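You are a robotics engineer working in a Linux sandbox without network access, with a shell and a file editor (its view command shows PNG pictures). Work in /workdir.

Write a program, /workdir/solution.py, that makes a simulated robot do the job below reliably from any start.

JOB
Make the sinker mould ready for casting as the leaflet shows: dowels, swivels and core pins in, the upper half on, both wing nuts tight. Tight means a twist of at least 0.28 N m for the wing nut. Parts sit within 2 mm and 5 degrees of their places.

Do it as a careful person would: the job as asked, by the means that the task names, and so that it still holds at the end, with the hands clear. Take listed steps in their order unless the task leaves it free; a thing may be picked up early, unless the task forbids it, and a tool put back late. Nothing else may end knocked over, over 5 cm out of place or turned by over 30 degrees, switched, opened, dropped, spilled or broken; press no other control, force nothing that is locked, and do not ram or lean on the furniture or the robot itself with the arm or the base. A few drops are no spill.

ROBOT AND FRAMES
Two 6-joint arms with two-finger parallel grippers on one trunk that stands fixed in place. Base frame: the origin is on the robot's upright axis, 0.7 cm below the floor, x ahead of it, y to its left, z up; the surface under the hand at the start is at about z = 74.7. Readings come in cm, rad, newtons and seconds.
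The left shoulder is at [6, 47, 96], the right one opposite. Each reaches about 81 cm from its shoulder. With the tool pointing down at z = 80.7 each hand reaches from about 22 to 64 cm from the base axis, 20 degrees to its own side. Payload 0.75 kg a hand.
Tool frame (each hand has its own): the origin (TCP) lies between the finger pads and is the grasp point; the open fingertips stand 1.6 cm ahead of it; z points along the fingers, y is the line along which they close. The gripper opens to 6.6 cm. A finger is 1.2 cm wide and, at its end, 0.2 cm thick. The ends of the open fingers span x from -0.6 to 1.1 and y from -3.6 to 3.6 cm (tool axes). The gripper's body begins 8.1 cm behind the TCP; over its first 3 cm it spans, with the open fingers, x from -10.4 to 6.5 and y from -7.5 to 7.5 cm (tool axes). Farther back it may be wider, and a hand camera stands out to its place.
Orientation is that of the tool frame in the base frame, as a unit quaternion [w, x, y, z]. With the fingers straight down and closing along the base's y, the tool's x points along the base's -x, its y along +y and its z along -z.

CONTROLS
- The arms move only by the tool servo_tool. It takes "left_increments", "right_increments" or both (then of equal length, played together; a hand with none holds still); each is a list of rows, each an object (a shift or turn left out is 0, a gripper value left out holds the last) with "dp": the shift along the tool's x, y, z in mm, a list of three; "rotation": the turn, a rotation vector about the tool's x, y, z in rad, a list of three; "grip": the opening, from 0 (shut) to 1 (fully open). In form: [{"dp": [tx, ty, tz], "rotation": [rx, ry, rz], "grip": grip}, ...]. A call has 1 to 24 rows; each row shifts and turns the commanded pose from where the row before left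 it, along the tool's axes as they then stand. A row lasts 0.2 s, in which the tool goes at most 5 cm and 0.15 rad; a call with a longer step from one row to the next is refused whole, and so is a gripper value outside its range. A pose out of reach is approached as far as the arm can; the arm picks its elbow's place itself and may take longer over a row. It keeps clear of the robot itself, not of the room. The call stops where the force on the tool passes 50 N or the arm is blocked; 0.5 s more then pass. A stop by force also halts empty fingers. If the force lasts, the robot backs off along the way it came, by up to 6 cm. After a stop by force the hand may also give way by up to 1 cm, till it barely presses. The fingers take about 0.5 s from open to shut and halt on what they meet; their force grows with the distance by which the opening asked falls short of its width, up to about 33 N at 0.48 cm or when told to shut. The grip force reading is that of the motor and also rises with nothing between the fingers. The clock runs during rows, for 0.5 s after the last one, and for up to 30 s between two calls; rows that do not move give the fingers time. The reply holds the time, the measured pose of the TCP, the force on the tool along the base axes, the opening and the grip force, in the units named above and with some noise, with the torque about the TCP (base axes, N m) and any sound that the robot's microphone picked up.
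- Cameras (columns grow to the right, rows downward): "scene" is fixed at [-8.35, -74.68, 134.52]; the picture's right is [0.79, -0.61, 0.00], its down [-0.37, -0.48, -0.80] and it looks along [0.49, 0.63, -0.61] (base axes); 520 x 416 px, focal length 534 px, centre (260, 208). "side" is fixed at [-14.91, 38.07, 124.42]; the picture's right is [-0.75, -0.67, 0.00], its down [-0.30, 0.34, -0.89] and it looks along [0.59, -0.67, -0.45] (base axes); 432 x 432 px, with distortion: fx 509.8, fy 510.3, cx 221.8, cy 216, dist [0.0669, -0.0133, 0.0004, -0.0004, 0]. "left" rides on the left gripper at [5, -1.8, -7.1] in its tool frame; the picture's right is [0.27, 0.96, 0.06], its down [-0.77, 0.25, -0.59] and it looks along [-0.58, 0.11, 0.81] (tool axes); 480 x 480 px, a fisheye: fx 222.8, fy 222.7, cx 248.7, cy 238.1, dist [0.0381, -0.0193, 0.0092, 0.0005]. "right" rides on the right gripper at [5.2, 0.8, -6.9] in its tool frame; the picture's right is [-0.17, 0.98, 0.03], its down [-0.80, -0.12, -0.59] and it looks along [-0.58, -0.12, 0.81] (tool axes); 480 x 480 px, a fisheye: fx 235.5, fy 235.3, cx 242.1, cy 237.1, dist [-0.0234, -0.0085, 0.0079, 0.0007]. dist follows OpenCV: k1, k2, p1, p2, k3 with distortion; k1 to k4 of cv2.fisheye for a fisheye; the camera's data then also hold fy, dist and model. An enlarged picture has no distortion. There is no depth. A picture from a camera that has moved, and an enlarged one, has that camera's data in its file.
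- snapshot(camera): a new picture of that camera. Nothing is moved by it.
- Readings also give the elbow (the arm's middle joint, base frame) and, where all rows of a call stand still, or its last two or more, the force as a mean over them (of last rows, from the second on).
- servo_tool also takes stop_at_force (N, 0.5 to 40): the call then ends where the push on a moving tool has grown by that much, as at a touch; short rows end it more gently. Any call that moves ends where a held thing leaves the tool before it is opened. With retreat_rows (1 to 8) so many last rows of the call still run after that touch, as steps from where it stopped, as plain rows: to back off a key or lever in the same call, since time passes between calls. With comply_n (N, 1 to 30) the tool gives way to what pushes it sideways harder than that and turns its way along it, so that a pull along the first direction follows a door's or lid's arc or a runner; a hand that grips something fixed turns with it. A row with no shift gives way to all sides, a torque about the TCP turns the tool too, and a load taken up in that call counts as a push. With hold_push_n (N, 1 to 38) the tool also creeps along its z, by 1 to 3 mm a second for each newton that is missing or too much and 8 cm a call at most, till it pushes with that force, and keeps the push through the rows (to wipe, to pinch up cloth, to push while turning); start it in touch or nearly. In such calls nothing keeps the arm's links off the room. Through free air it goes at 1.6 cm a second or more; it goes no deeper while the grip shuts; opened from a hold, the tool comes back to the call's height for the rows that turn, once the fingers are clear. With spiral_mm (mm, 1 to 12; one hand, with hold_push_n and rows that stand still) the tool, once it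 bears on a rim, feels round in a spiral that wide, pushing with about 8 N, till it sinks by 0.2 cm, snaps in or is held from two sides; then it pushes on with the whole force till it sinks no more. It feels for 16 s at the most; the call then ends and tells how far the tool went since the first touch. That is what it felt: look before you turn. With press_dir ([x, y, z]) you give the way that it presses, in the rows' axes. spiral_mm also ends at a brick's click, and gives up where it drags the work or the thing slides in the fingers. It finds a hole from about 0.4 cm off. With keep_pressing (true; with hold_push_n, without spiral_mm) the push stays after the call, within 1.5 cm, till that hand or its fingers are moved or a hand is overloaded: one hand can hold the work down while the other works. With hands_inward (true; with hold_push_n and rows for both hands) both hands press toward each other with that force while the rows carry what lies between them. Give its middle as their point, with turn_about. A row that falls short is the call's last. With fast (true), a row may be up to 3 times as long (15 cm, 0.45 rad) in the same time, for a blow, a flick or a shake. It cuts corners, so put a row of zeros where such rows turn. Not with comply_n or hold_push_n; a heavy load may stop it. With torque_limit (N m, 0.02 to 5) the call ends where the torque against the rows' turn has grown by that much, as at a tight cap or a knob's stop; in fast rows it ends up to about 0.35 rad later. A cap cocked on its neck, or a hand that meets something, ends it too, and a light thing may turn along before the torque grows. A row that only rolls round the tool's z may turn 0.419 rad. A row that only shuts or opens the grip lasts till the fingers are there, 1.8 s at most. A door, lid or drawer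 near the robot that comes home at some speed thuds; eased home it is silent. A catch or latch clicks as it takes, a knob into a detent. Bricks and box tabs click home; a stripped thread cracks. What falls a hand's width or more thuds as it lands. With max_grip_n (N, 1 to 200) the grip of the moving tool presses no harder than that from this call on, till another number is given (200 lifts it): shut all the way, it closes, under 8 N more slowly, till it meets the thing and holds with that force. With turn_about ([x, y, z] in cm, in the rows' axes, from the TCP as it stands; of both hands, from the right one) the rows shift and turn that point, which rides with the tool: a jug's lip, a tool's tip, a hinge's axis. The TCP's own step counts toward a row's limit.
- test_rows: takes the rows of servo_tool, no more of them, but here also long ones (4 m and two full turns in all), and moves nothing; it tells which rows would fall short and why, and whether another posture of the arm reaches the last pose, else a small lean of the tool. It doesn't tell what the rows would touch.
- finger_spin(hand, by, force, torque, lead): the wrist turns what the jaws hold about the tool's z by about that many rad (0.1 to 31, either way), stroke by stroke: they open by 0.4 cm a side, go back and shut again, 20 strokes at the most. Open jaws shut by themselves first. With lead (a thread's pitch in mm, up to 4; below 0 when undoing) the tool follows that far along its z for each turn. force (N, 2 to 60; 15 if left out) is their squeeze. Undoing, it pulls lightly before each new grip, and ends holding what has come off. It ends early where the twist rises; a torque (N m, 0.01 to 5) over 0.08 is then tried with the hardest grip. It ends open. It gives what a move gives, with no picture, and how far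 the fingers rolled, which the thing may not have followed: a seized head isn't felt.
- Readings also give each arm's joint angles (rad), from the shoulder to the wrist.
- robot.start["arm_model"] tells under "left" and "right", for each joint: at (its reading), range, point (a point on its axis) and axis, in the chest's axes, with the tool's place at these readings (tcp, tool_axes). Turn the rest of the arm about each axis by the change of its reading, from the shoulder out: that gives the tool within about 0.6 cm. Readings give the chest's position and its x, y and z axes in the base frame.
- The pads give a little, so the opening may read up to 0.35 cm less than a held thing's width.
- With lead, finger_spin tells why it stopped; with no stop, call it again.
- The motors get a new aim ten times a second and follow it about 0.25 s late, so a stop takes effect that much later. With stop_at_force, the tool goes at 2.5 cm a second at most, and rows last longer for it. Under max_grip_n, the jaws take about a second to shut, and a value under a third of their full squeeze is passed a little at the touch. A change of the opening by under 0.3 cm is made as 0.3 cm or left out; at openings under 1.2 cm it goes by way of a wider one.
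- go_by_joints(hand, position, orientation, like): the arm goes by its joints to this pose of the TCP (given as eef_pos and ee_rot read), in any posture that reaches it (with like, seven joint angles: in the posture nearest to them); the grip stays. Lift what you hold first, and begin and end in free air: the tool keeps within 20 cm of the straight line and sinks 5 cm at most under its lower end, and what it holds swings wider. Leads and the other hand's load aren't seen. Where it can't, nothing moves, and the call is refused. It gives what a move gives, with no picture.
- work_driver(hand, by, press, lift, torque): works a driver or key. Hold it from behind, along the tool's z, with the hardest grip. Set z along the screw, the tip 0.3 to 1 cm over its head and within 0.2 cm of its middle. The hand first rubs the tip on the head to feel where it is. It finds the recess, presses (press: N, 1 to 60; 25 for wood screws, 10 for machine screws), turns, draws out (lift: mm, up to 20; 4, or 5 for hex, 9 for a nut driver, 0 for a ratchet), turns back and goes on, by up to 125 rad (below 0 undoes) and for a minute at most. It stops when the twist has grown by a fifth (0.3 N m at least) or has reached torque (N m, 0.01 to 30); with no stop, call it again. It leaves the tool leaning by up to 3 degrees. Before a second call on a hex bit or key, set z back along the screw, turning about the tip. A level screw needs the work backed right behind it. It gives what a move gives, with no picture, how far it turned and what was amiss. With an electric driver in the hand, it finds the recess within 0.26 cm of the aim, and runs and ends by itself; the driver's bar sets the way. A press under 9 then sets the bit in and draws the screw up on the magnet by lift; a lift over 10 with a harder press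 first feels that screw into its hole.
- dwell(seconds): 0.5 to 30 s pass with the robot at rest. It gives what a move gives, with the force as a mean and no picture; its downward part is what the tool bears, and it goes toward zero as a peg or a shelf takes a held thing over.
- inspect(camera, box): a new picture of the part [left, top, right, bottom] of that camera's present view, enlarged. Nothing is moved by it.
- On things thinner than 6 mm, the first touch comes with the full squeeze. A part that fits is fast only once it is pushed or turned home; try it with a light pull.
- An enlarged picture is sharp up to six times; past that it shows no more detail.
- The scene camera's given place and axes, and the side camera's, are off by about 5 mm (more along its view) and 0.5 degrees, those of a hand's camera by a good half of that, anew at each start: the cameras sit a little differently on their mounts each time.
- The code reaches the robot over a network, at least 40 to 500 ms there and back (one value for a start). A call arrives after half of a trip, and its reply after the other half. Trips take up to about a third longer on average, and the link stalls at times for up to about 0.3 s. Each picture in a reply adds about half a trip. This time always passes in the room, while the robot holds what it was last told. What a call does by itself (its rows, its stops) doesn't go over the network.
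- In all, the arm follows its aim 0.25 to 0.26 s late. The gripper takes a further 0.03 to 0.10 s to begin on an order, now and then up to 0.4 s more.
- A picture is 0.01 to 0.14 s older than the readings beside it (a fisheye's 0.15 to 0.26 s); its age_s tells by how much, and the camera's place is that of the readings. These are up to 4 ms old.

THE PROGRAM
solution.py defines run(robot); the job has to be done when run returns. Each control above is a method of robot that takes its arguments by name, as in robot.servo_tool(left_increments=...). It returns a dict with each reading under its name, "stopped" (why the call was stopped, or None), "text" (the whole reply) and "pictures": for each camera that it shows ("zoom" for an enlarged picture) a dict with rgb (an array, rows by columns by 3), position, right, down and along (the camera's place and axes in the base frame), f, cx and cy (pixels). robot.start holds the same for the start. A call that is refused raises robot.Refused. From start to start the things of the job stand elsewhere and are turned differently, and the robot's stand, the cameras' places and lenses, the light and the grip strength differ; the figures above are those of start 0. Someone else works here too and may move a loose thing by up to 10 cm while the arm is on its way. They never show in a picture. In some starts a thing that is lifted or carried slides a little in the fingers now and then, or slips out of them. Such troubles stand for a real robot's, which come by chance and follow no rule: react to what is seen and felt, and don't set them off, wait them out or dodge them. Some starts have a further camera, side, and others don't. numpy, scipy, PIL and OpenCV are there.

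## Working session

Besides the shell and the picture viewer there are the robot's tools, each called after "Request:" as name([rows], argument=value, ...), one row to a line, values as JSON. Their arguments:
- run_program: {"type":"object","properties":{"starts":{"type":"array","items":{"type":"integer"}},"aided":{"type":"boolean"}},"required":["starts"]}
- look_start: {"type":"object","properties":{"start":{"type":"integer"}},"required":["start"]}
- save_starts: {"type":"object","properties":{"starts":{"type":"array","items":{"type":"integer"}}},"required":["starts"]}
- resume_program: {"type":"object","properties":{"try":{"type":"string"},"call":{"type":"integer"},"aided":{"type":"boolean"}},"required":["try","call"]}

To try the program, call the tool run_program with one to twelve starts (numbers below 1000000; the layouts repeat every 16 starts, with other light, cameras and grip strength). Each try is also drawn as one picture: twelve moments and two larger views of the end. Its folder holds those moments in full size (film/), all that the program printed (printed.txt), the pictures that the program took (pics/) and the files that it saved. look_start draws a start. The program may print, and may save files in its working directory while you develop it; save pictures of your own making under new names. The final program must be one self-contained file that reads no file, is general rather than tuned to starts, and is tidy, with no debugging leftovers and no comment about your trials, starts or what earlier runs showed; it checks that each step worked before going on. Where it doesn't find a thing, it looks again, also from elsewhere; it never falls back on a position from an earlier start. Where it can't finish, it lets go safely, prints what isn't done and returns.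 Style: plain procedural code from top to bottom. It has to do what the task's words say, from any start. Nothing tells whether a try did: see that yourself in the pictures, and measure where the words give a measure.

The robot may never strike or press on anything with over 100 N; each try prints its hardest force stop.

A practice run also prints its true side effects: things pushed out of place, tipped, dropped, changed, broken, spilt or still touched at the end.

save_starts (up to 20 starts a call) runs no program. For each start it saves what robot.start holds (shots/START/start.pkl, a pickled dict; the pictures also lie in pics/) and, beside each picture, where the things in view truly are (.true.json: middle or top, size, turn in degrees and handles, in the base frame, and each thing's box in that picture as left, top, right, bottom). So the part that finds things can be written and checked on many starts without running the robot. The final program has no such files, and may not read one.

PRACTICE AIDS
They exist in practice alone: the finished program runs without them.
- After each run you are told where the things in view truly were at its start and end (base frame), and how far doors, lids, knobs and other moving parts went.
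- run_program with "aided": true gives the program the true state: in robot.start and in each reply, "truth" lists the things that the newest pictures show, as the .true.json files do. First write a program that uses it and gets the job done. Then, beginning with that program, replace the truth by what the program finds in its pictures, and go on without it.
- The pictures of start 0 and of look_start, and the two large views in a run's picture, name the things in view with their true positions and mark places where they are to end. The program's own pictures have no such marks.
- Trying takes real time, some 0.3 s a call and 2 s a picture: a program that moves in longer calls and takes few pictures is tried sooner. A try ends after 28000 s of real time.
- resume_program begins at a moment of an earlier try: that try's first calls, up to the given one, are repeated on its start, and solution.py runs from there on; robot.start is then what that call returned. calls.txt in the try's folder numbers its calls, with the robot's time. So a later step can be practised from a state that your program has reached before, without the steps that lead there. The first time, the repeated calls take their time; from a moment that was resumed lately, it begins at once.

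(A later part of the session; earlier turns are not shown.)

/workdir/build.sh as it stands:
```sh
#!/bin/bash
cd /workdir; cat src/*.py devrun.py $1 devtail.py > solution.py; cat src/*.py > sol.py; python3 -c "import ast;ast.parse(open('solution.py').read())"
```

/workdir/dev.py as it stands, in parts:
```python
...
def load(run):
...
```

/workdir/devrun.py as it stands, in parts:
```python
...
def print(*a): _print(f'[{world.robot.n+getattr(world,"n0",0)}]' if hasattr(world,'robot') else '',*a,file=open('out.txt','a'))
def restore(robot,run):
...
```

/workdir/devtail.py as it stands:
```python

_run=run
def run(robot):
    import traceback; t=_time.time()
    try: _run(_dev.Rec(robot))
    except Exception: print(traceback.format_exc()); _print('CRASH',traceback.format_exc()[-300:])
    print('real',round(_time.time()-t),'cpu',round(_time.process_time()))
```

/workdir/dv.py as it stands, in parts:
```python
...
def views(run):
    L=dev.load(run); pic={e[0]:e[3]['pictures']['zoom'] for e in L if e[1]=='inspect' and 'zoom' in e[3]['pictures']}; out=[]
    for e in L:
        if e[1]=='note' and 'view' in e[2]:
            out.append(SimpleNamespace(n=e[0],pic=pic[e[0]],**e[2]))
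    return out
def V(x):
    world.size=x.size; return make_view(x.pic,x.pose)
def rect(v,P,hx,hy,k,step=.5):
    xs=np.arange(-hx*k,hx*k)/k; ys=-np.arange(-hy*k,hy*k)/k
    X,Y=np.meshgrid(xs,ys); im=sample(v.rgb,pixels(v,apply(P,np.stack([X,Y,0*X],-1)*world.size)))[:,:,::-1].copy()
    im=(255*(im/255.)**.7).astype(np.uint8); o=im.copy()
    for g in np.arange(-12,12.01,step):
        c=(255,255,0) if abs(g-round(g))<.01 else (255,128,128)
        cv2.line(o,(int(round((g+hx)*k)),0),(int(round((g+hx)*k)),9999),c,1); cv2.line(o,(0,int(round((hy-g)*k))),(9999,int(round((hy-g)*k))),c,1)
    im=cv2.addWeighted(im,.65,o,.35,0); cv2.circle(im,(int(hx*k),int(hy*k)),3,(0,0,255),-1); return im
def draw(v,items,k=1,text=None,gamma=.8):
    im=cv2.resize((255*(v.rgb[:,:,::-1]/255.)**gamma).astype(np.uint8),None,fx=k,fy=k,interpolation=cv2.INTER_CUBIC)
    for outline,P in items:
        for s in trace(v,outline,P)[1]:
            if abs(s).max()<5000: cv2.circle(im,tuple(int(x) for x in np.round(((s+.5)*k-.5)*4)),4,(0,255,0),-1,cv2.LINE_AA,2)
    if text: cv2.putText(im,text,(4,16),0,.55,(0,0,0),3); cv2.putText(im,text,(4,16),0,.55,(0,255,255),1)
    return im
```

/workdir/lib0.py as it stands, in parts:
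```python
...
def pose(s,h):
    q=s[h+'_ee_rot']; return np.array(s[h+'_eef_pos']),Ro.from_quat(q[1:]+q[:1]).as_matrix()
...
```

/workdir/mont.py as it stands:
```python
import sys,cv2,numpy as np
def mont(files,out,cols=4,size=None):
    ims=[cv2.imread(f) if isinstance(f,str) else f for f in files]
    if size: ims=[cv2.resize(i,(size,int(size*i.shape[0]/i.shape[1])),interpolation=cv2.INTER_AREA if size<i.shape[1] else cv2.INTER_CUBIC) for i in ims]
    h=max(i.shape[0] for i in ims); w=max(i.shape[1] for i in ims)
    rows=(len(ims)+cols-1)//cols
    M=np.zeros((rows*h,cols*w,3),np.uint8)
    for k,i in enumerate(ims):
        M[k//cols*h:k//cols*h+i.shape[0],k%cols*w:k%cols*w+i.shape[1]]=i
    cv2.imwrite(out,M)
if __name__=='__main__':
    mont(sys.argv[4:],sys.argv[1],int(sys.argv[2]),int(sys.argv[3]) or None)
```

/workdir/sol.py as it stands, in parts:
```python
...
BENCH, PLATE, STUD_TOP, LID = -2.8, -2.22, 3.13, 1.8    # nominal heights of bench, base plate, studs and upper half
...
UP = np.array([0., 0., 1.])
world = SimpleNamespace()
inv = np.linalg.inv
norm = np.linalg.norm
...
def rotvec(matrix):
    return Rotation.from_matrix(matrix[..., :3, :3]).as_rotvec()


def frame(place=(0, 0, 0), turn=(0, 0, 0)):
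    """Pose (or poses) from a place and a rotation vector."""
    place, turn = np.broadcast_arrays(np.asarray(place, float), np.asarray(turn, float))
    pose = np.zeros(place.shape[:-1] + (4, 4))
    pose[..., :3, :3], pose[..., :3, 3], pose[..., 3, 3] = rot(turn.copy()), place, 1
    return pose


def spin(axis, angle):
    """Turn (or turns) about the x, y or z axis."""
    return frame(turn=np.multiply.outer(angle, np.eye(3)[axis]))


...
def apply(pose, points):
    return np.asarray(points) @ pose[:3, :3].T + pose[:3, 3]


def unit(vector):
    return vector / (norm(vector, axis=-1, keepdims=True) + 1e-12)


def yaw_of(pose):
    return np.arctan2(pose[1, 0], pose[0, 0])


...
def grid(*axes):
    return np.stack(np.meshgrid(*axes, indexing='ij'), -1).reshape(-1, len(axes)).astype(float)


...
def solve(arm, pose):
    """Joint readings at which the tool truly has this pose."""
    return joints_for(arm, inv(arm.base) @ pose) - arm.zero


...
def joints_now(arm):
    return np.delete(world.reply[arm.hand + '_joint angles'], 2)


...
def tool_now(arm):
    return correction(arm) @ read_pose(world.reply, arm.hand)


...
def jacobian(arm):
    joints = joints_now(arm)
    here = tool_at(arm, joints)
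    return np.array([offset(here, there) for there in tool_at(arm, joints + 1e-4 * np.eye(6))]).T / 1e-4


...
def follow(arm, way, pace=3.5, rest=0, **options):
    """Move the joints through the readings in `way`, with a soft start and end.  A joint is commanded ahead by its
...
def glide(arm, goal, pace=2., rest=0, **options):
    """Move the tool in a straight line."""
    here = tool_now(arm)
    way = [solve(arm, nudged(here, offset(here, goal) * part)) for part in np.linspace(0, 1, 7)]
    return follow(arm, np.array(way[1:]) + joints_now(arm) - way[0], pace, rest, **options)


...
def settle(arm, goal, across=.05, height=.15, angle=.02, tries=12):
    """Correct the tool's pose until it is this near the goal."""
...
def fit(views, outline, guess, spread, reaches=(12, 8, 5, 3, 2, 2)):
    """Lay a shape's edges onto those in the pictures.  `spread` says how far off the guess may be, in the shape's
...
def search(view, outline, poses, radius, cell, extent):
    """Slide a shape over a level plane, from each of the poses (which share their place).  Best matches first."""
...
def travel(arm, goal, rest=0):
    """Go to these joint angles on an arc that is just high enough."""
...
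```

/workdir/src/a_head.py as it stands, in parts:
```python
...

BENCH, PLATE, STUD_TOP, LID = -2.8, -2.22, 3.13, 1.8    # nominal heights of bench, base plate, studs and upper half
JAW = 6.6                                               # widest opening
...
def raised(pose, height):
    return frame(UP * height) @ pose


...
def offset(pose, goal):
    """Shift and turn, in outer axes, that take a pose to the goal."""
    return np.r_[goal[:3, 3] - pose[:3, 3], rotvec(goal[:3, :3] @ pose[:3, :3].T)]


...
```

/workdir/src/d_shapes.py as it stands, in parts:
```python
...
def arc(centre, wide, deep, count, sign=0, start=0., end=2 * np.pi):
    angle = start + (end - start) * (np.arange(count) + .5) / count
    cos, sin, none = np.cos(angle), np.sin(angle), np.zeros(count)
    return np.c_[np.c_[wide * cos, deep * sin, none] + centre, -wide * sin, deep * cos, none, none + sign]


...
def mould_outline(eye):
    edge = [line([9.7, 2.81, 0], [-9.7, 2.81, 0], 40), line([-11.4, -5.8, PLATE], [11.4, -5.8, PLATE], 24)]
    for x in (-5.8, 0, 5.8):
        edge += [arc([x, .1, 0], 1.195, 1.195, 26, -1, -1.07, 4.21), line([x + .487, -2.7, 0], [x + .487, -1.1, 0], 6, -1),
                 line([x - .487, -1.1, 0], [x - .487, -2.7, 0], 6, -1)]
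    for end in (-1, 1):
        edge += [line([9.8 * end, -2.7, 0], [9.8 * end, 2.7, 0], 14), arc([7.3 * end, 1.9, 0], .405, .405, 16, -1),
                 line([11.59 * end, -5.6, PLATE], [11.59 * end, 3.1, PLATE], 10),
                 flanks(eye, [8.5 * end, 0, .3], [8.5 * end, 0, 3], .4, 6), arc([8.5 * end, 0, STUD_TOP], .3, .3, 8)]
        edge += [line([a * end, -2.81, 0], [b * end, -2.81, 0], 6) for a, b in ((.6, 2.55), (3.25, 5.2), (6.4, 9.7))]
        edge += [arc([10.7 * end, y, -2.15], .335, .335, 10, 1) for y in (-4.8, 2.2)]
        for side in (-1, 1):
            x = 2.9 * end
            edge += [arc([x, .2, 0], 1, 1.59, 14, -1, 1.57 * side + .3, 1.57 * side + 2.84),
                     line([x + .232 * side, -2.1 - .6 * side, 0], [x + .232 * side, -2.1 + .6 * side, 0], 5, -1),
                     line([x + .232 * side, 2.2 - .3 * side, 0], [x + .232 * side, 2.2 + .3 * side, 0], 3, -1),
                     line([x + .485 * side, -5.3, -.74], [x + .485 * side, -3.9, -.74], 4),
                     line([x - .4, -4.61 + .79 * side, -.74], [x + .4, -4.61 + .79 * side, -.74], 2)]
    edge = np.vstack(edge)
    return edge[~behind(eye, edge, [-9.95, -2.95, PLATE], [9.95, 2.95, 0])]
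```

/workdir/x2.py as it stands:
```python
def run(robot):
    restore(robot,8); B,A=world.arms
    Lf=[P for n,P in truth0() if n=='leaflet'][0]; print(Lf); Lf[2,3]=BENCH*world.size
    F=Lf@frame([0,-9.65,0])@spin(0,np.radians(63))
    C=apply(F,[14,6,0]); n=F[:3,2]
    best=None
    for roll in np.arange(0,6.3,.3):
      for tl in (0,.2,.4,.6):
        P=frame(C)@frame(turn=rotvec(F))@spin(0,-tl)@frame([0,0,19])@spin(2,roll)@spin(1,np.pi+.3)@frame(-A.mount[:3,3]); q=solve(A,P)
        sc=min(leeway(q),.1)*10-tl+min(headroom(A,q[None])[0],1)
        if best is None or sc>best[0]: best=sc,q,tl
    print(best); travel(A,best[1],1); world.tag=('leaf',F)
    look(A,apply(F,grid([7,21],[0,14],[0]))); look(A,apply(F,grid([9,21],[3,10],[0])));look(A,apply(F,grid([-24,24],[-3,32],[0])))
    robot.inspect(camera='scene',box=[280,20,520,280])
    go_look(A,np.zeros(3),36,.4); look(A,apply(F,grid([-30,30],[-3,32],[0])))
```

View /workdir/tmp/m.png

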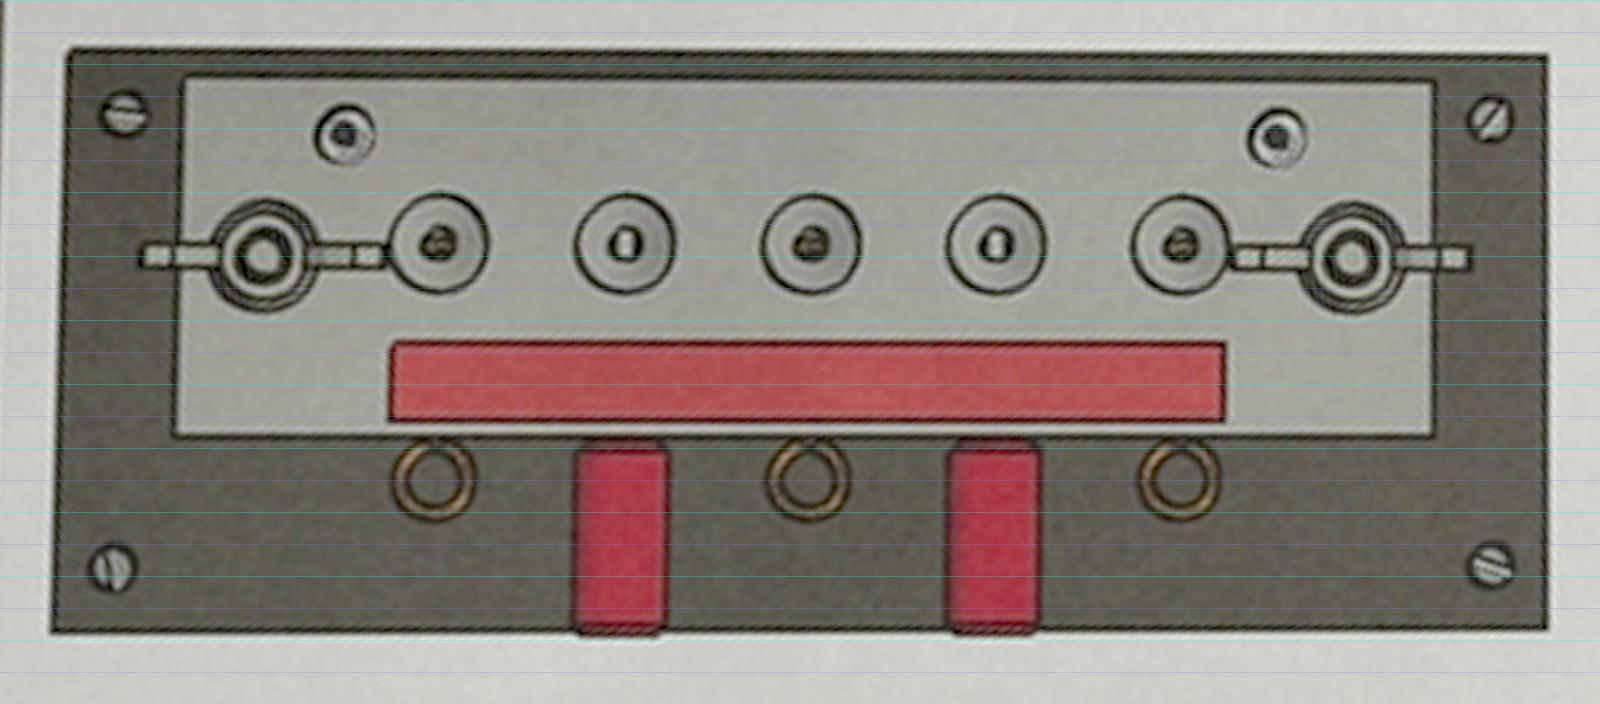

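```bash
cd /workdir && cat >> src/d_shapes.py <<'E'
def turned(axis, *profile):
    """Corner points of a round body, from pairs of a place along the axis and the radius there."""
    rings = [arc([0, 0, place], radius, radius, 40)[:, :3] for place, radius in profile]
    return np.roll(np.vstack(rings), axis - 2, axis=1)


def silhouette(eye, solids, spacing, sign=0):
    """The outer edge of several convex bodies."""
    across = unit(np.cross(eye, [.01, .02, 1]))
    plane = np.array([across, np.cross(unit(eye), across)]).T
    loops, edges = [], []
    for solid in solids:
        flat = solid @ plane / (1 - solid @ eye / (eye @ eye))[:, None]
        order = cv2.convexHull(flat.astype(np.float32), returnPoints=False).ravel()
        loops.append(np.c_[solid, flat][np.r_[order, order[0]]])
    for loop in loops:
        sides = np.diff(loop, axis=0)
        lengths = np.r_[0, np.cumsum(norm(sides[:, 3:], axis=1))]
        marks = np.interp(np.arange(spacing / 2, lengths[-1], spacing), lengths, np.arange(len(loop)) * .9999)
        points = loop[marks.astype(int)] + sides[marks.astype(int)] * (marks % 1)[:, None]
        shown = np.ones(len(marks), bool)
        for other in loops:
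            if other is not loop:
                normals = unit(np.diff(other[:, [4, 3]], axis=0) * [1, -1])
                shown &= (points[:, 3:] @ normals.T - (other[1:, 3:] * normals).sum(1)).max(1) > .03
        edges.append(np.c_[points[:, :3], unit(sides[marks.astype(int), :3]), np.full(len(marks), sign)][shown])
    return np.vstack(edges)


DOWEL = [turned(2, (-1.5, .28), (-1.3, .39), (1.3, .39), (1.5, .28))]
BARREL = [turned(1, (-.8, .25), (-.52, .41), (0, .435), (.52, .41), (.8, .25))]
PIN = [turned(1, (-1.5, .55), (-1.33, .7), (1.33, .7), (1.5, .55)), turned(1, (1.5, .15), (6.8, .15))]
WING = np.array([[x, y, z] for x, z in ((.6, .3), (1.35, .7), (1.9, 1.45), (1.85, 1.85), (1.45, 2), (1, 1.65), (.6, 1.1))
                 for y in (-.17, .17)])
NUT = [turned(2, (0, .85), (1.2, .675)), WING, WING * [-1, 1, 1]]


def dowel_outline(eye):
    return silhouette(eye, DOWEL, .1, -1)


def swivel_outline(eye):
    rings = np.vstack([arc([0, 1.56 * end, 0], .528, .528, 22, 0, .5 - 1.57 * end, 5.78 - 1.57 * end) for end in (-1, 1)])
    wire = np.pad(.107 * unit(np.cross(rings[:, 3:6], eye - rings[:, :3])), ((0, 0), (0, 4)))
    return np.r_[rings + wire, rings - wire, silhouette(eye, BARREL, .15)]


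def pin_outline(eye):
    return silhouette(eye, PIN, .17)


def nut_outline(eye):
    top = [arc([0, 0, 1.2], radius, radius, 24) for radius in (.405, .675) if unit(eye)[2] > .2]
    return np.vstack([silhouette(eye, NUT, .15)] + top)


def lid_outline(eye):
    edge = [silhouette(eye, [grid([-9.8, 9.8], [-2.8, 2.8], [LID])], .45),
            silhouette(eye, [grid([-6.5, 6.5], [-2.53, -1.37], [LID])], .6)]
    edge += [arc([x, .2, LID], .75, .75, 14) for x in (-5.8, -2.9, 0, 2.9, 5.8)]
    for end in (-1, 1):
        edge += [arc([8.5 * end, 0, LID], .44, .44, 16, -1), arc([7.3 * end, 1.9, LID], .41, .41, 16, -1)]
    return np.vstack(edge)


E
cat > t8.py <<'E'
from dv import *
O={'half':(lid_outline,0,0),'dowel':(dowel_outline,1.5,0),'swivel':(swivel_outline,.435,0),'core':(pin_outline,.7,-2.65),'nut':(nut_outline,0,0)}
ims=[]; F=[]
for run in ('runs/008_start0','runs/008_start3'):
  X=[x for x in views(run) if x.tag]
  for a,b in zip(X[::2],X[1::2]):
    k=[k for k in O if k in a.tag[0]][0]; o,h,dy=O[k]; vs=[V(a),V(b)]
    P=a.tag[1]@frame([0,dy*world.size,0]); P[2,3]=(BENCH+h)*world.size
    sc,P=search(vs[0],o,[P],1,.06,11 if k=='half' else 7)[0]
    Q,sh=fit(vs,o,P,[.3,.3,.3,.1,.3,.1]); d=inv(P)@Q; F.append((run,a.n,b.n,k,Q))
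    print(k,a.hand,round(sc,2),round(sh,2),Q[:2,3].round(0),d[:3,3],np.degrees(rotvec(d)).round(1))
    if k=='nut' or (k!='half' and len(ims)<4 and k not in [f[3] for f in F[:-1]]): ims.append(draw(vs[1],[(o,Q)],1.4)[86:586,86:586])
pickle.dump(F,open('tmp/F.pkl','wb'))
mont(ims[:6],'tmp/m.png',3)
E
python3 - <<'E'
p='/workdir/src/d_shapes.py'; s=open(p).read()
s=s.replace("2.95, 0])]\n\ndef turned","2.95, 0])]\n\n\ndef turned"); open(p,'w').write(s)
E
./build.sh x2.py; python3 t8.py
```

```text
half left 0.86 0.97 [-20.  -8.] [ 0.036 -0.022  0.049] [ 0.   0.2 -0.1]
swivel left 0.74 0.75 [-15.  -8.] [ 0.015 -0.006  0.047] [-0.8  0.8 -0.9]
dowel right 0.9 0.73 [ -8. -14.] [-0.029 -0.027  0.008] [-0.8  1.9 -1.1]
dowel right 0.9 0.8 [31.  1.] [-0.021  0.01   0.134] [ 1.1  0.5 -0.2]
swivel right 0.72 0.78 [ -4. -14.] [-0.011  0.029  0.043] [ 0.1  0.  -0.3]
swivel right 0.73 0.63 [13. -1.] [ 0.004 -0.03   0.035] [-0.1 -0.5 -0.2]
core right 0.83 0.71 [18. -7.] [-0.008 -0.048  0.18 ] [ 0.5  1.7 -0.6]
core right 0.79 0.7 [ 33. -10.] [-0.035 -0.043  0.118] [ -0.4 -15.    0.4]
nut right 0.58 0.7 [  1. -13.] [-0.014 -0.003 -0.174] [-0.2 -0.7 -1.3]
nut right 0.61 0.55 [29. -8.] [-0.012 -0.013 -0.038] [ 0.3 -1.5  0. ]
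half left 0.72 0.97 [-26.  -8.] [ 0.039 -0.06   0.045] [0.3 0.1 0.6]
dowel left 0.91 0.9 [ -4. -12.] [0.054 0.027 0.001] [-1.1 -1.4  0.6]
swivel left 0.77 0.8 [-11. -12.] [-0.    -0.005  0.081] [0.1 0.3 0. ]
swivel left 0.77 0.78 [-15. -21.] [0.005 0.028 0.042] [ 0.  -0.4  0.1]
swivel left 0.76 0.72 [-15.   1.] [-0.006  0.053  0.053] [ 0.5 -3.   0.3]
dowel right 0.68 0.5 [10. -1.] [-0.051  0.05   0.073] [-1.5  0.1  0.3]
core right 0.83 0.84 [20. -6.] [-0.022 -0.023  0.008] [ 0.6 -5.4  0.7]
nut right 0.65 0.48 [  8. -15.] [-0.028 -0.079 -0.085] [-1.3  0.   0.1]
nut right 0.63 0.54 [ 14. -13.] [-0.023 -0.028 -0.136] [0.5 0.5 0.3]
```

View /workdir/tmp/m.png

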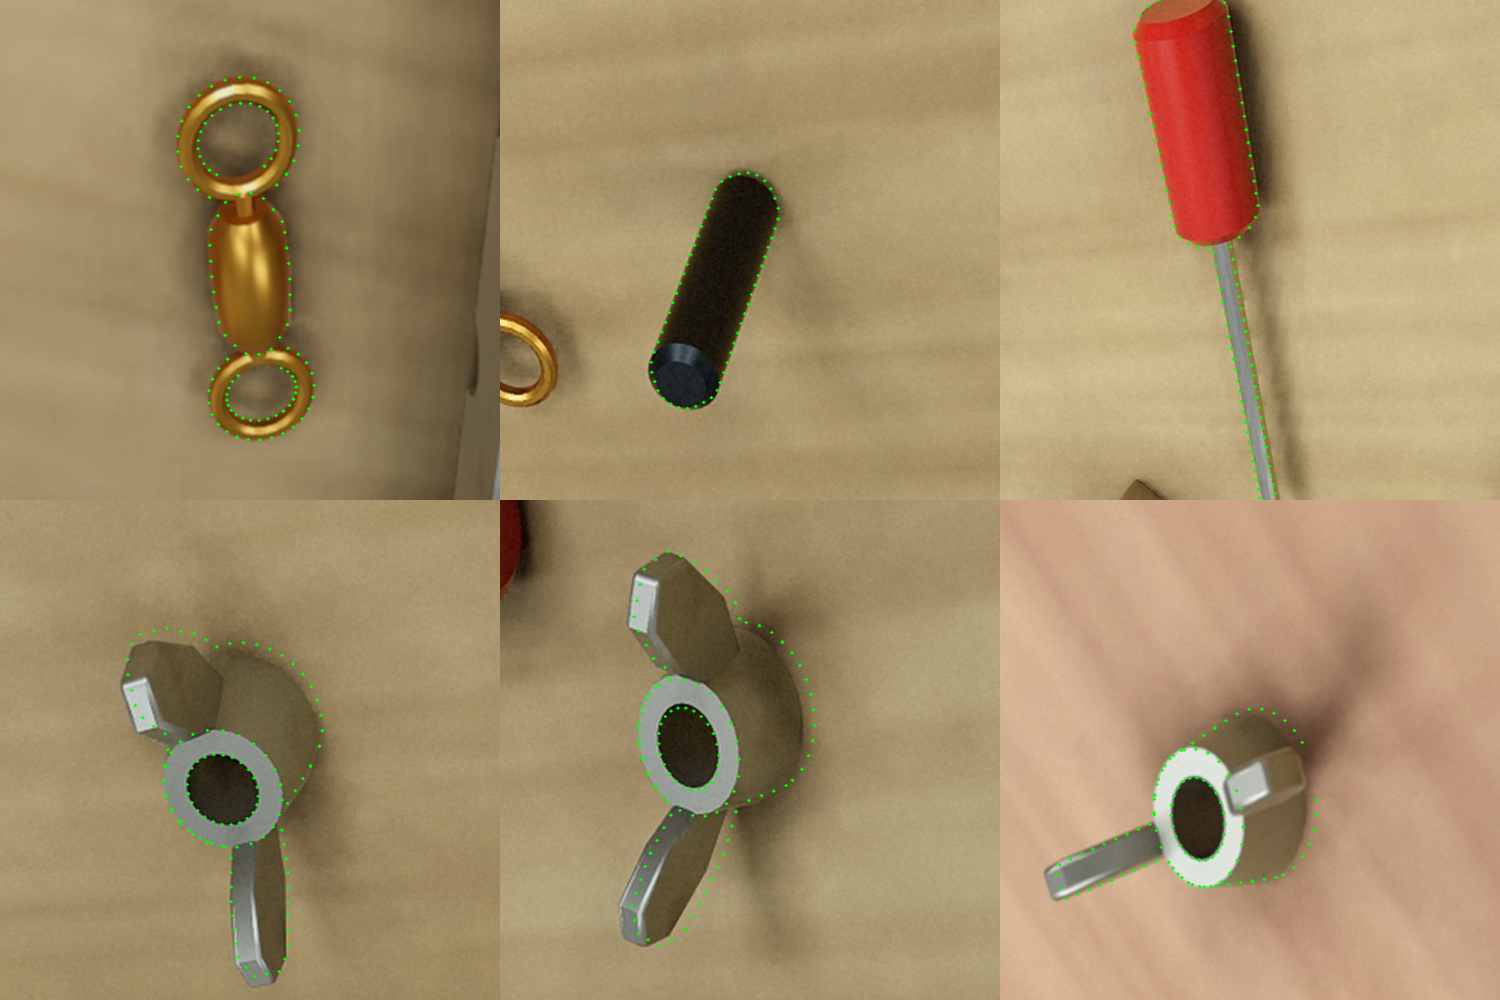

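```bash
cd /workdir && cat > t8.py <<'E'
from dv import *
F=pickle.load(open('tmp/F.pkl','rb')); XX={r:{x.n:x for x in views(r)} for r in set(f[0] for f in F)}
ims=[]
def top(eye): return np.vstack([arc([0,0,1.0],r,r,30) for r in (.4,.675)])
for run,a,b,k,Q in F:
    if k!='nut': continue
    vs=[V(XX[run][a]),V(XX[run][b])]
    P=frame(Q[:3,3]+[0,0,.2],UP*yaw_of(Q)); P,sh=fit(vs,top,P,[.3,.3,.3,.001,.001,.001]); print(P[2,3]/world.size-BENCH,sh)
    P,sh=fit(vs[1:],top,P,[.3,.3,.003,.001,.001,.001]);
    e=apply(inv(P),vs[1].pose[:3,3]); print(e)
    ims.append(rect(vs[1],P@frame(np.array([0,.17*np.sign(e[1]),1])*world.size)@spin(0,np.pi/2),2.5,1.5,150))
mont(ims,'tmp/m.png',2)
E
python3 t8.py
```

```text
0.011803620781758006 0.9333333333333333
[-10.389   8.867  17.981]
0.15195046702991633 0.7916666666666666
[  8.4   -11.438  17.372]
0.1166249151668266 0.6166666666666667
[-14.565   1.284  17.711]
0.049239194371088146 0.8416666666666667
[ -5.728 -13.356  17.821]
```

View /workdir/tmp/m.png

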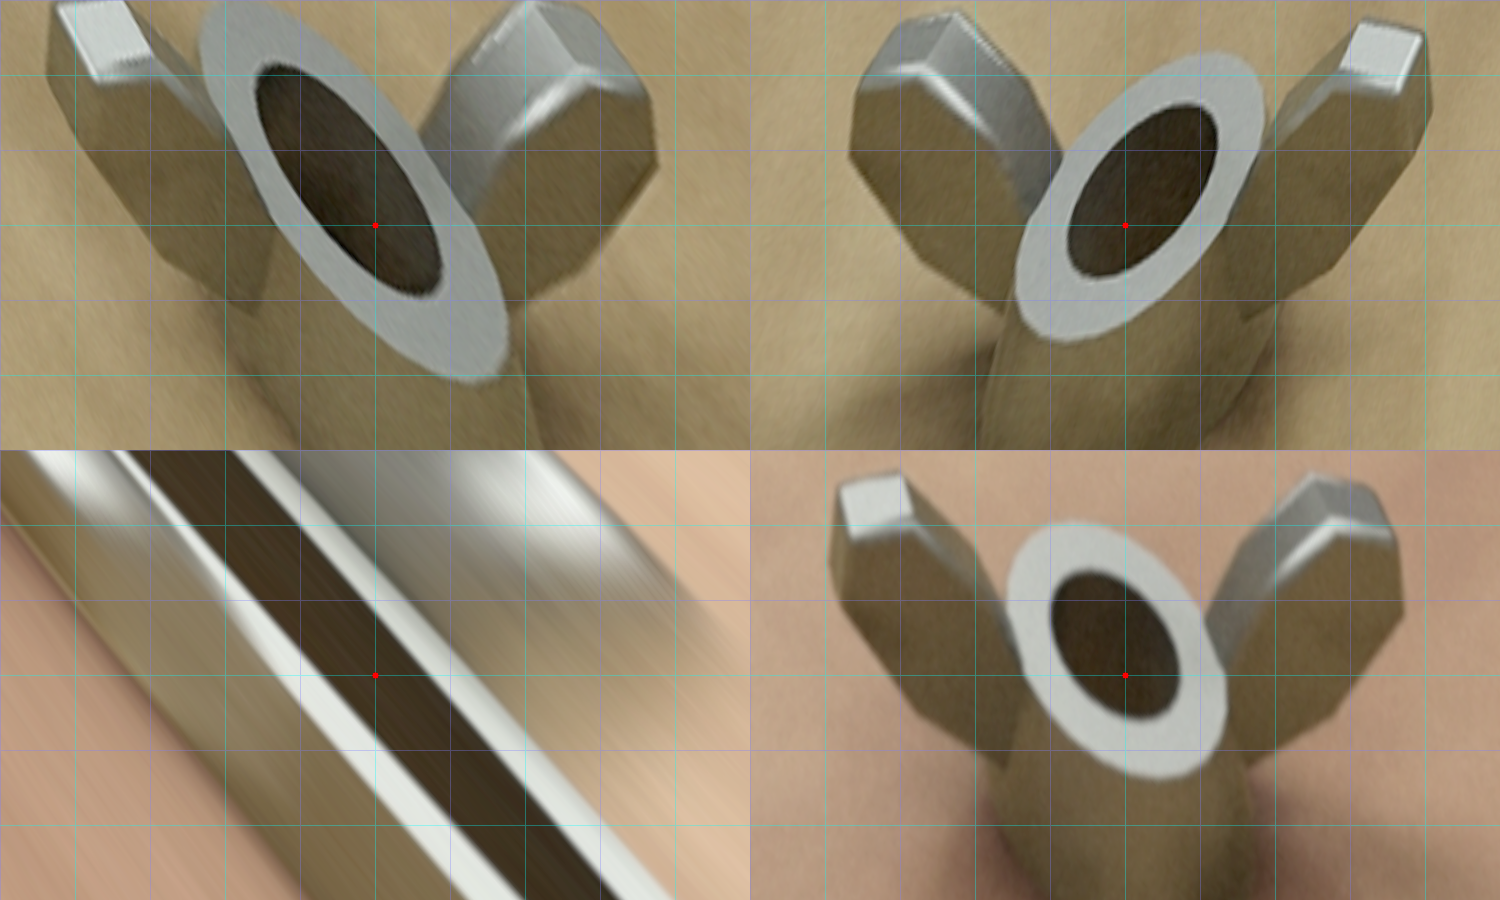

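```bash
cd /workdir && python3 - <<'E'
p='/workdir/src/d_shapes.py'; s=open(p).read()
s=s.replace("((.6, .3), (1.35, .7), (1.9, 1.45), (1.85, 1.85), (1.45, 2), (1, 1.65), (.6, 1.1))","((.7, .35), (1.39, .72), (1.88, 1.42), (1.81, 1.9), (1.41, 2), (1, 1.6), (.62, .95))")
s=s.replace("(1.2, .675)","(1, .675)").replace("[0, 0, 1.2], radius, radius, 24) for radius in (.405,","[0, 0, 1], radius, radius, 24) for radius in (.4,")
open(p,'w').write(s)
E
sed -i 's/LID = -2.8, -2.22/LID = -2.76, -2.2/' src/a_head.py
cat > x2.py <<'E'
def run(robot):
    restore(robot,8); B,A=world.arms
    G=frame([-4.3,2,1.57])@spin(2,np.pi/2)@spin(1,np.pi); A.opening=.5
    def rep(t):
        r=world.reply; J=jacobian(A); J[:3]/=100
        print(t,offset(G,tool_now(A))[:3],'lead',(A.aim-joints_now(A))*1e3,'F',r.get('right_mean force',r['right_wrist_force']),'tau',(J.T@np.r_[r['right_wrist_force'],r['right_moment']]).round(1),r['stopped'],[l for l in r['text'].split('\n') if l.split(':')[0] not in r and 'allow' not in l])
    travel(A,solve(A,raised(G,6))); glide(A,raised(G,.4)); settle(A,raised(G,.3)); rep('above')
    for i in range(7):
        follow(A,joints_now(A)+np.linalg.solve(jacobian(A),[0,0,-.7,0,0,0]),rest=2); rep('down')
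    for i in range(8):
        follow(A,joints_now(A)+np.linalg.solve(jacobian(A),[0,0,.7,0,0,0]),rest=2); rep('up')
    settle(A,raised(G,.3)); rep('above')
    def raw(rows,**k): world.reply=robot.servo_tool(right_increments=rows,**k); rep((k,world.reply['time_s']))
    raw([{}]*12,hold_push_n=10); raw([{}]*3); raw([{'dp':[0,0,-3]}]); raw([{'dp':[0,0,-3]}]); raw([{'dp':[0,0,-6]}]); raw([{'dp':[0,0,-6]}])
    settle(A,raised(G,.3),tries=20); rep('above')
    raw([{}]*20,hold_push_n=30); raw([{}]*3); raw([{'dp':[0,0,-6]}]); raw([{'dp':[0,0,-6]}]); raw([{'dp':[0,0,-12]}]); raw([{'dp':[0,0,-12]}])
E
./build.sh x2.py
```

```text
(no output)
```

Request:
resume_program(try="008_start0", call=61, aided=true)

```text
start 0: the program ran to its end; ended at 191 s after 40 calls; force stops 1, the hardest at 61 N; side effects: none; picture: runs/014_start0/film.png
truly, at the start (base frame, cm): upper mould half middle [39.0, 8.0, 75.5], turned 17.0 degrees; black dowel pin middle [32.4, -3.9, 76.1], turned -64.0 degrees; black dowel pin middle [45.1, -43.2, 76.1], turned -10.0 degrees; brass swivel middle [32.4, -8.0, 75.1], turned 121.0 degrees; brass swivel middle [39.0, 2.5, 75.1], turned -68.0 degrees; brass swivel middle [44.6, -25.8, 75.1], turned 66.0 degrees; red core pin middle [40.9, -30.7, 75.3], turned -97.0 degrees; red core pin middle [33.3, -47.1, 75.3], turned 170.0 degrees; wing nut middle [33.0, -12.7, 75.6], turned 6.0 degrees; wing nut middle [36.2, -41.1, 75.6], turned 156.0 degrees; dowel block middle [47.8, -33.5, 75.3], turned -137.0 degrees; red hook tin middle [36.9, -66.7, 75.5], turned -58.0 degrees; leaflet middle [68.4, -22.9, 87.9], turned -88.0 degrees
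truly, at the end (base frame, cm): upper mould half middle [39.0, 8.0, 75.5], turned 17.0 degrees; black dowel pin middle [32.4, -3.9, 76.1], turned -64.0 degrees; black dowel pin middle [45.1, -43.2, 76.1], turned -10.0 degrees; brass swivel middle [32.4, -8.0, 75.1], turned 121.0 degrees; brass swivel middle [39.0, 2.5, 75.1], turned -68.0 degrees; brass swivel middle [44.6, -25.8, 75.1], turned 66.0 degrees; red core pin middle [40.9, -30.7, 75.3], turned -97.0 degrees; red core pin middle [33.3, -47.1, 75.3], turned 170.0 degrees; wing nut middle [33.0, -12.7, 75.6], turned 6.0 degrees; wing nut middle [36.2, -41.1, 75.6], turned 156.0 degrees; leaflet middle [68.4, -22.9, 87.9], turned -88.0 degrees; silver thumb nut middle [42.3, 46.3, 75.6], turned -74.0 degrees; dowel block middle [47.8, -33.5, 75.3], turned -137.0 degrees; silver thumb nut middle [48.7, 45.4, 75.6], turned -74.0 degrees; washer rest middle [51.9, 60.5, 75.3], turned -93.0 degrees; boat reel frame middle [49.8, 77.9, 79.3], turned -93.0 degrees
```

```bash
cd /workdir && sed -E 's/([0-9]\.[0-9]{2})[0-9]/\1/g; s/  +/ /g' runs/014*/out.txt
```

```text
[0] restored /workdir/runs/008_start0/ck_61_cal.pkl
[3] above [0.02 0.03 0.20] lead [ -0.60 -32.65 36.17 12.91 -26.05 -6.96] F [1.9, 2.8, -0.7] tau [-1.9 0.3 0.1 -0.5 -0.1 -0. ] None []
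[4] down [-0.05 0.03 0.06] lead [ -0.53 -10.91 40.03 8.01 -28.15 -5.18] F [-1.27, -0.75, 10.06] tau [ 0.7 -7.5 -3.8 0.4 0. 0. ] None []
[5] down [-0.06 0.04 0.05] lead [ -0.50 4.48 35.59 8.07 -33.11 -5.34] F [-3.88, -3.48, 17.59] tau [ 2.6 -10.2 -5.3 1.2 -0.1 0. ] None []
[6] down [-0.10 0.05 0.05] lead [ -0.48 14.88 39.19 7.11 -43.11 -5.44] F [-9.09, -7.9, 23.54] tau [ 7.9 -14.1 -7.3 3.1 -0.2 0.1] None []
[7] down [-0.12 0.07 0.04 ] lead [ -0.45 29.28 35.79 7.16 -50.11 -5.59] F [-11.94, -10.77, 31.77] tau [ 9. -18.1 -9.2 3.7 -0.2 -0. ] None []
[8] down [-0.15 0.09 0.04] lead [ -0.42 41.70 35.39 5.21 -59.12 -4.71 ] F [-15.97, -13.97, 40.87] tau [ 12.6 -23.7 -12.3 5.1 -0.5 -0. ] None []
[9] STOP stopped in row 2 (right hand): the force on the tool passed its limit at 61 N (the readings are from after the stop); the commanded pose is now the measured one []
[9] down [-0.32 0.02 0.09] lead [0. 0. 0. 0. 0. 0.] F [-0.9, 1.1, 5.2] tau [-0.1 -3.3 -2. 0. -0.4 -0. ] stopped in row 2 (right hand): the force on the tool passed its limit at 61 N (the readings are from after the stop); the commanded pose is now the measured one []
[10] down [-0.26 0.05 0.07] lead [ 2.07 21.96 10.53 0.20 -19.19 2.55] F [-5.43, -4.75, 11.15] tau [ 5.8 -7.2 -3.8 2. -0.2 -0. ] None []
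[11] up [-0.23 0.05 0.21] lead [ 1.95 -11.5 -2. -0.15 -5.8 2.29] F [-1.04, -1.4, 0.2] tau [0.9 0.4 0.2 0.2 0. 0. ] None []
[12] up [-0.17 0.00 0.47 ] lead [ 1.93 -17.85 -3.73 -0.20 -1.71 2.44] F [1.88, 2.4, -1.55] tau [-3.3 0.9 0.3 -1.1 -0.1 -0. ] None []
[13] up [-0.13 -0.05 0.89] lead [ 1.90 -23.01 -4.83 -0.24 -0.45 2.59] F [1.3, 0.89, -1.59] tau [-1. 0.4 0.2 -0.4 -0. -0. ] None []
[14] up [-0.10 -0.09 1.58] lead [ 1.87 -21.92 -5.41 -0.29 -0.96 2.75] F [0.79, 0.5, -1.82] tau [-0.8 0.9 0.4 -0.3 -0.1 0. ] None []
[15] up [-0.13 -0.06 2.16] lead [ 1.85 -24.34 -4.95 -0.33 1.99 2.92 ] F [0.33, 0.54, -1.95] tau [-0.1 1. 0.5 -0.2 -0. -0. ] None []
[16] up [-0.10 -0.06 2.84] lead [ 1.82 -25.36 -5.26 -0.37 -0.67 3.08] F [0.58, 0.57, -1.78] tau [-0.6 1. 0.6 -0.3 0.1 -0. ] None []
[17] up [-0.14 -0.05 3.68] lead [ 1.8 -22.92 -4.43 -0.41 1.06 3.26] F [1.37, 1.61, -1.64] tau [-1.5 0.8 0.4 -0.5 0. -0. ] None []
[18] up [-0.12 -0.09 4.25] lead [ 1.77 -25.86 -3.80 -0.45 -1.63 3.44] F [0.8, 0.78, -1.67] tau [-0.5 1.1 0.5 -0.3 -0. -0. ] None []
[22] above [-0.03 -0.01 0.39] lead [ 1.81 -8.11 11.90 -5.47 -11.27 0.50] F [1.4, 0.9, 0.4] tau [-1. -0.2 -0. -0.3 0.1 0. ] None []
[23] ({'hold_push_n': 10}, 173.3) [-0.25 0.20 0.07] lead [ 1.81 -11.11 6.90 -5.47 13.72 0.50] F [-3.86, -3.21, 9.15] tau [ 4.3 -8. -4.2 1.6 -0.2 0. ] None []
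[24] ({}, 174.5) [-0.25 0.20 0.07] lead [ 1.81 -11.11 6.90 -5.47 13.72 1.50] F [-5.84, -5.23, 14.36] tau [ 4.6 -8.4 -4.4 1.7 -0.2 0. ] None []
[25] ({}, 175.3) [-0.23 0.19 0.07] lead [ 1.81 -10.11 3.90 -3.47 15.72 0.50] F [-3.8, -2.7, 11.0] tau [ 2.6 -6.6 -3.5 0.9 -0.3 -0. ] None []
[26] ({}, 176.0) [-0.22 0.18 0.09] lead [ 1.81 -11.11 8.90 -2.47 11.72 0.50] F [-3.9, -2.4, 2.4] tau [ 2.5 -1.6 -1.1 0.8 -0.3 0. ] None []
[27] ({}, 176.8) [-0.04 0.07 0.09 ] lead [ 1.81 -11.11 8.90 -0.47 -0.27 0.50] F [-2.8, -2.8, 0.4] tau [ 2.3 -0.3 -0.2 0.7 -0. 0. ] None []
[28] ({}, 177.5) [ 0.04 -0.03 0.15] lead [ 1.81 -11.11 10.90 -0.47 -9.27 0.50] F [0.0, -1.2, -0.9] tau [ 0.5 0.7 0.5 0.1 0.2 -0. ] None []
[34] above [-0.00 -0.01 0.37] lead [ 1.81 -11.11 13.51 1.49 -18.73 3.07] F [0.6, 0.1, 0.5] tau [-0.3 -0.2 -0. -0.1 0.1 0. ] None []
[35] ({'hold_push_n': 30}, 186.7) [-0.38 0.29 0.06] lead [ 1.81 -18.11 14.51 -1.50 9.26 5.07] F [-14.47, -12.86, 24.4] tau [ 13.4 -18.6 -9.9 5.1 -0.6 -0. ] None []
[36] ({}, 187.8) [-0.38 0.29 0.06] lead [ 1.81 -18.11 14.51 -1.50 9.26 5.07] F [-16.86, -15.43, 31.22] tau [ 13.4 -17.7 -9.1 5. -0.3 -0. ] None []
[37] ({}, 188.6) [-0.36 0.29 0.07] lead [ 3.81 -17.11 13.51 -3.50 9.26 10.07] F [-10.8, -10.2, 23.8] tau [ 8.6 -13.9 -7.2 3.4 -0.3 -0. ] None []
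[38] ({}, 189.4) [-0.35 0.28 0.07] lead [ 3.81 -17.11 13.51 -3.50 9.26 12.07] F [-8.7, -8.7, 19.8] tau [ 7.1 -11.5 -5.9 2.7 -0.2 0. ] None []
[39] ({}, 190.1) [-0.27 0.23 0.06] lead [ 3.81 -13.11 6.51 -3.50 11.26 7.07] F [2.1, 3.5, 7.1] tau [-2.3 -4.3 -2.4 -0.6 -0.3 0. ] None []
[40] ({}, 190.9) [-0.05 0.08 0.06] lead [ 3.81 -11.11 2.51 -0.50 2.26 3.07] F [4.9, 4.9, -0.2] tau [-4. 0.1 0. -1.4 -0. -0. ] None []
[40] real 24 cpu 1
```

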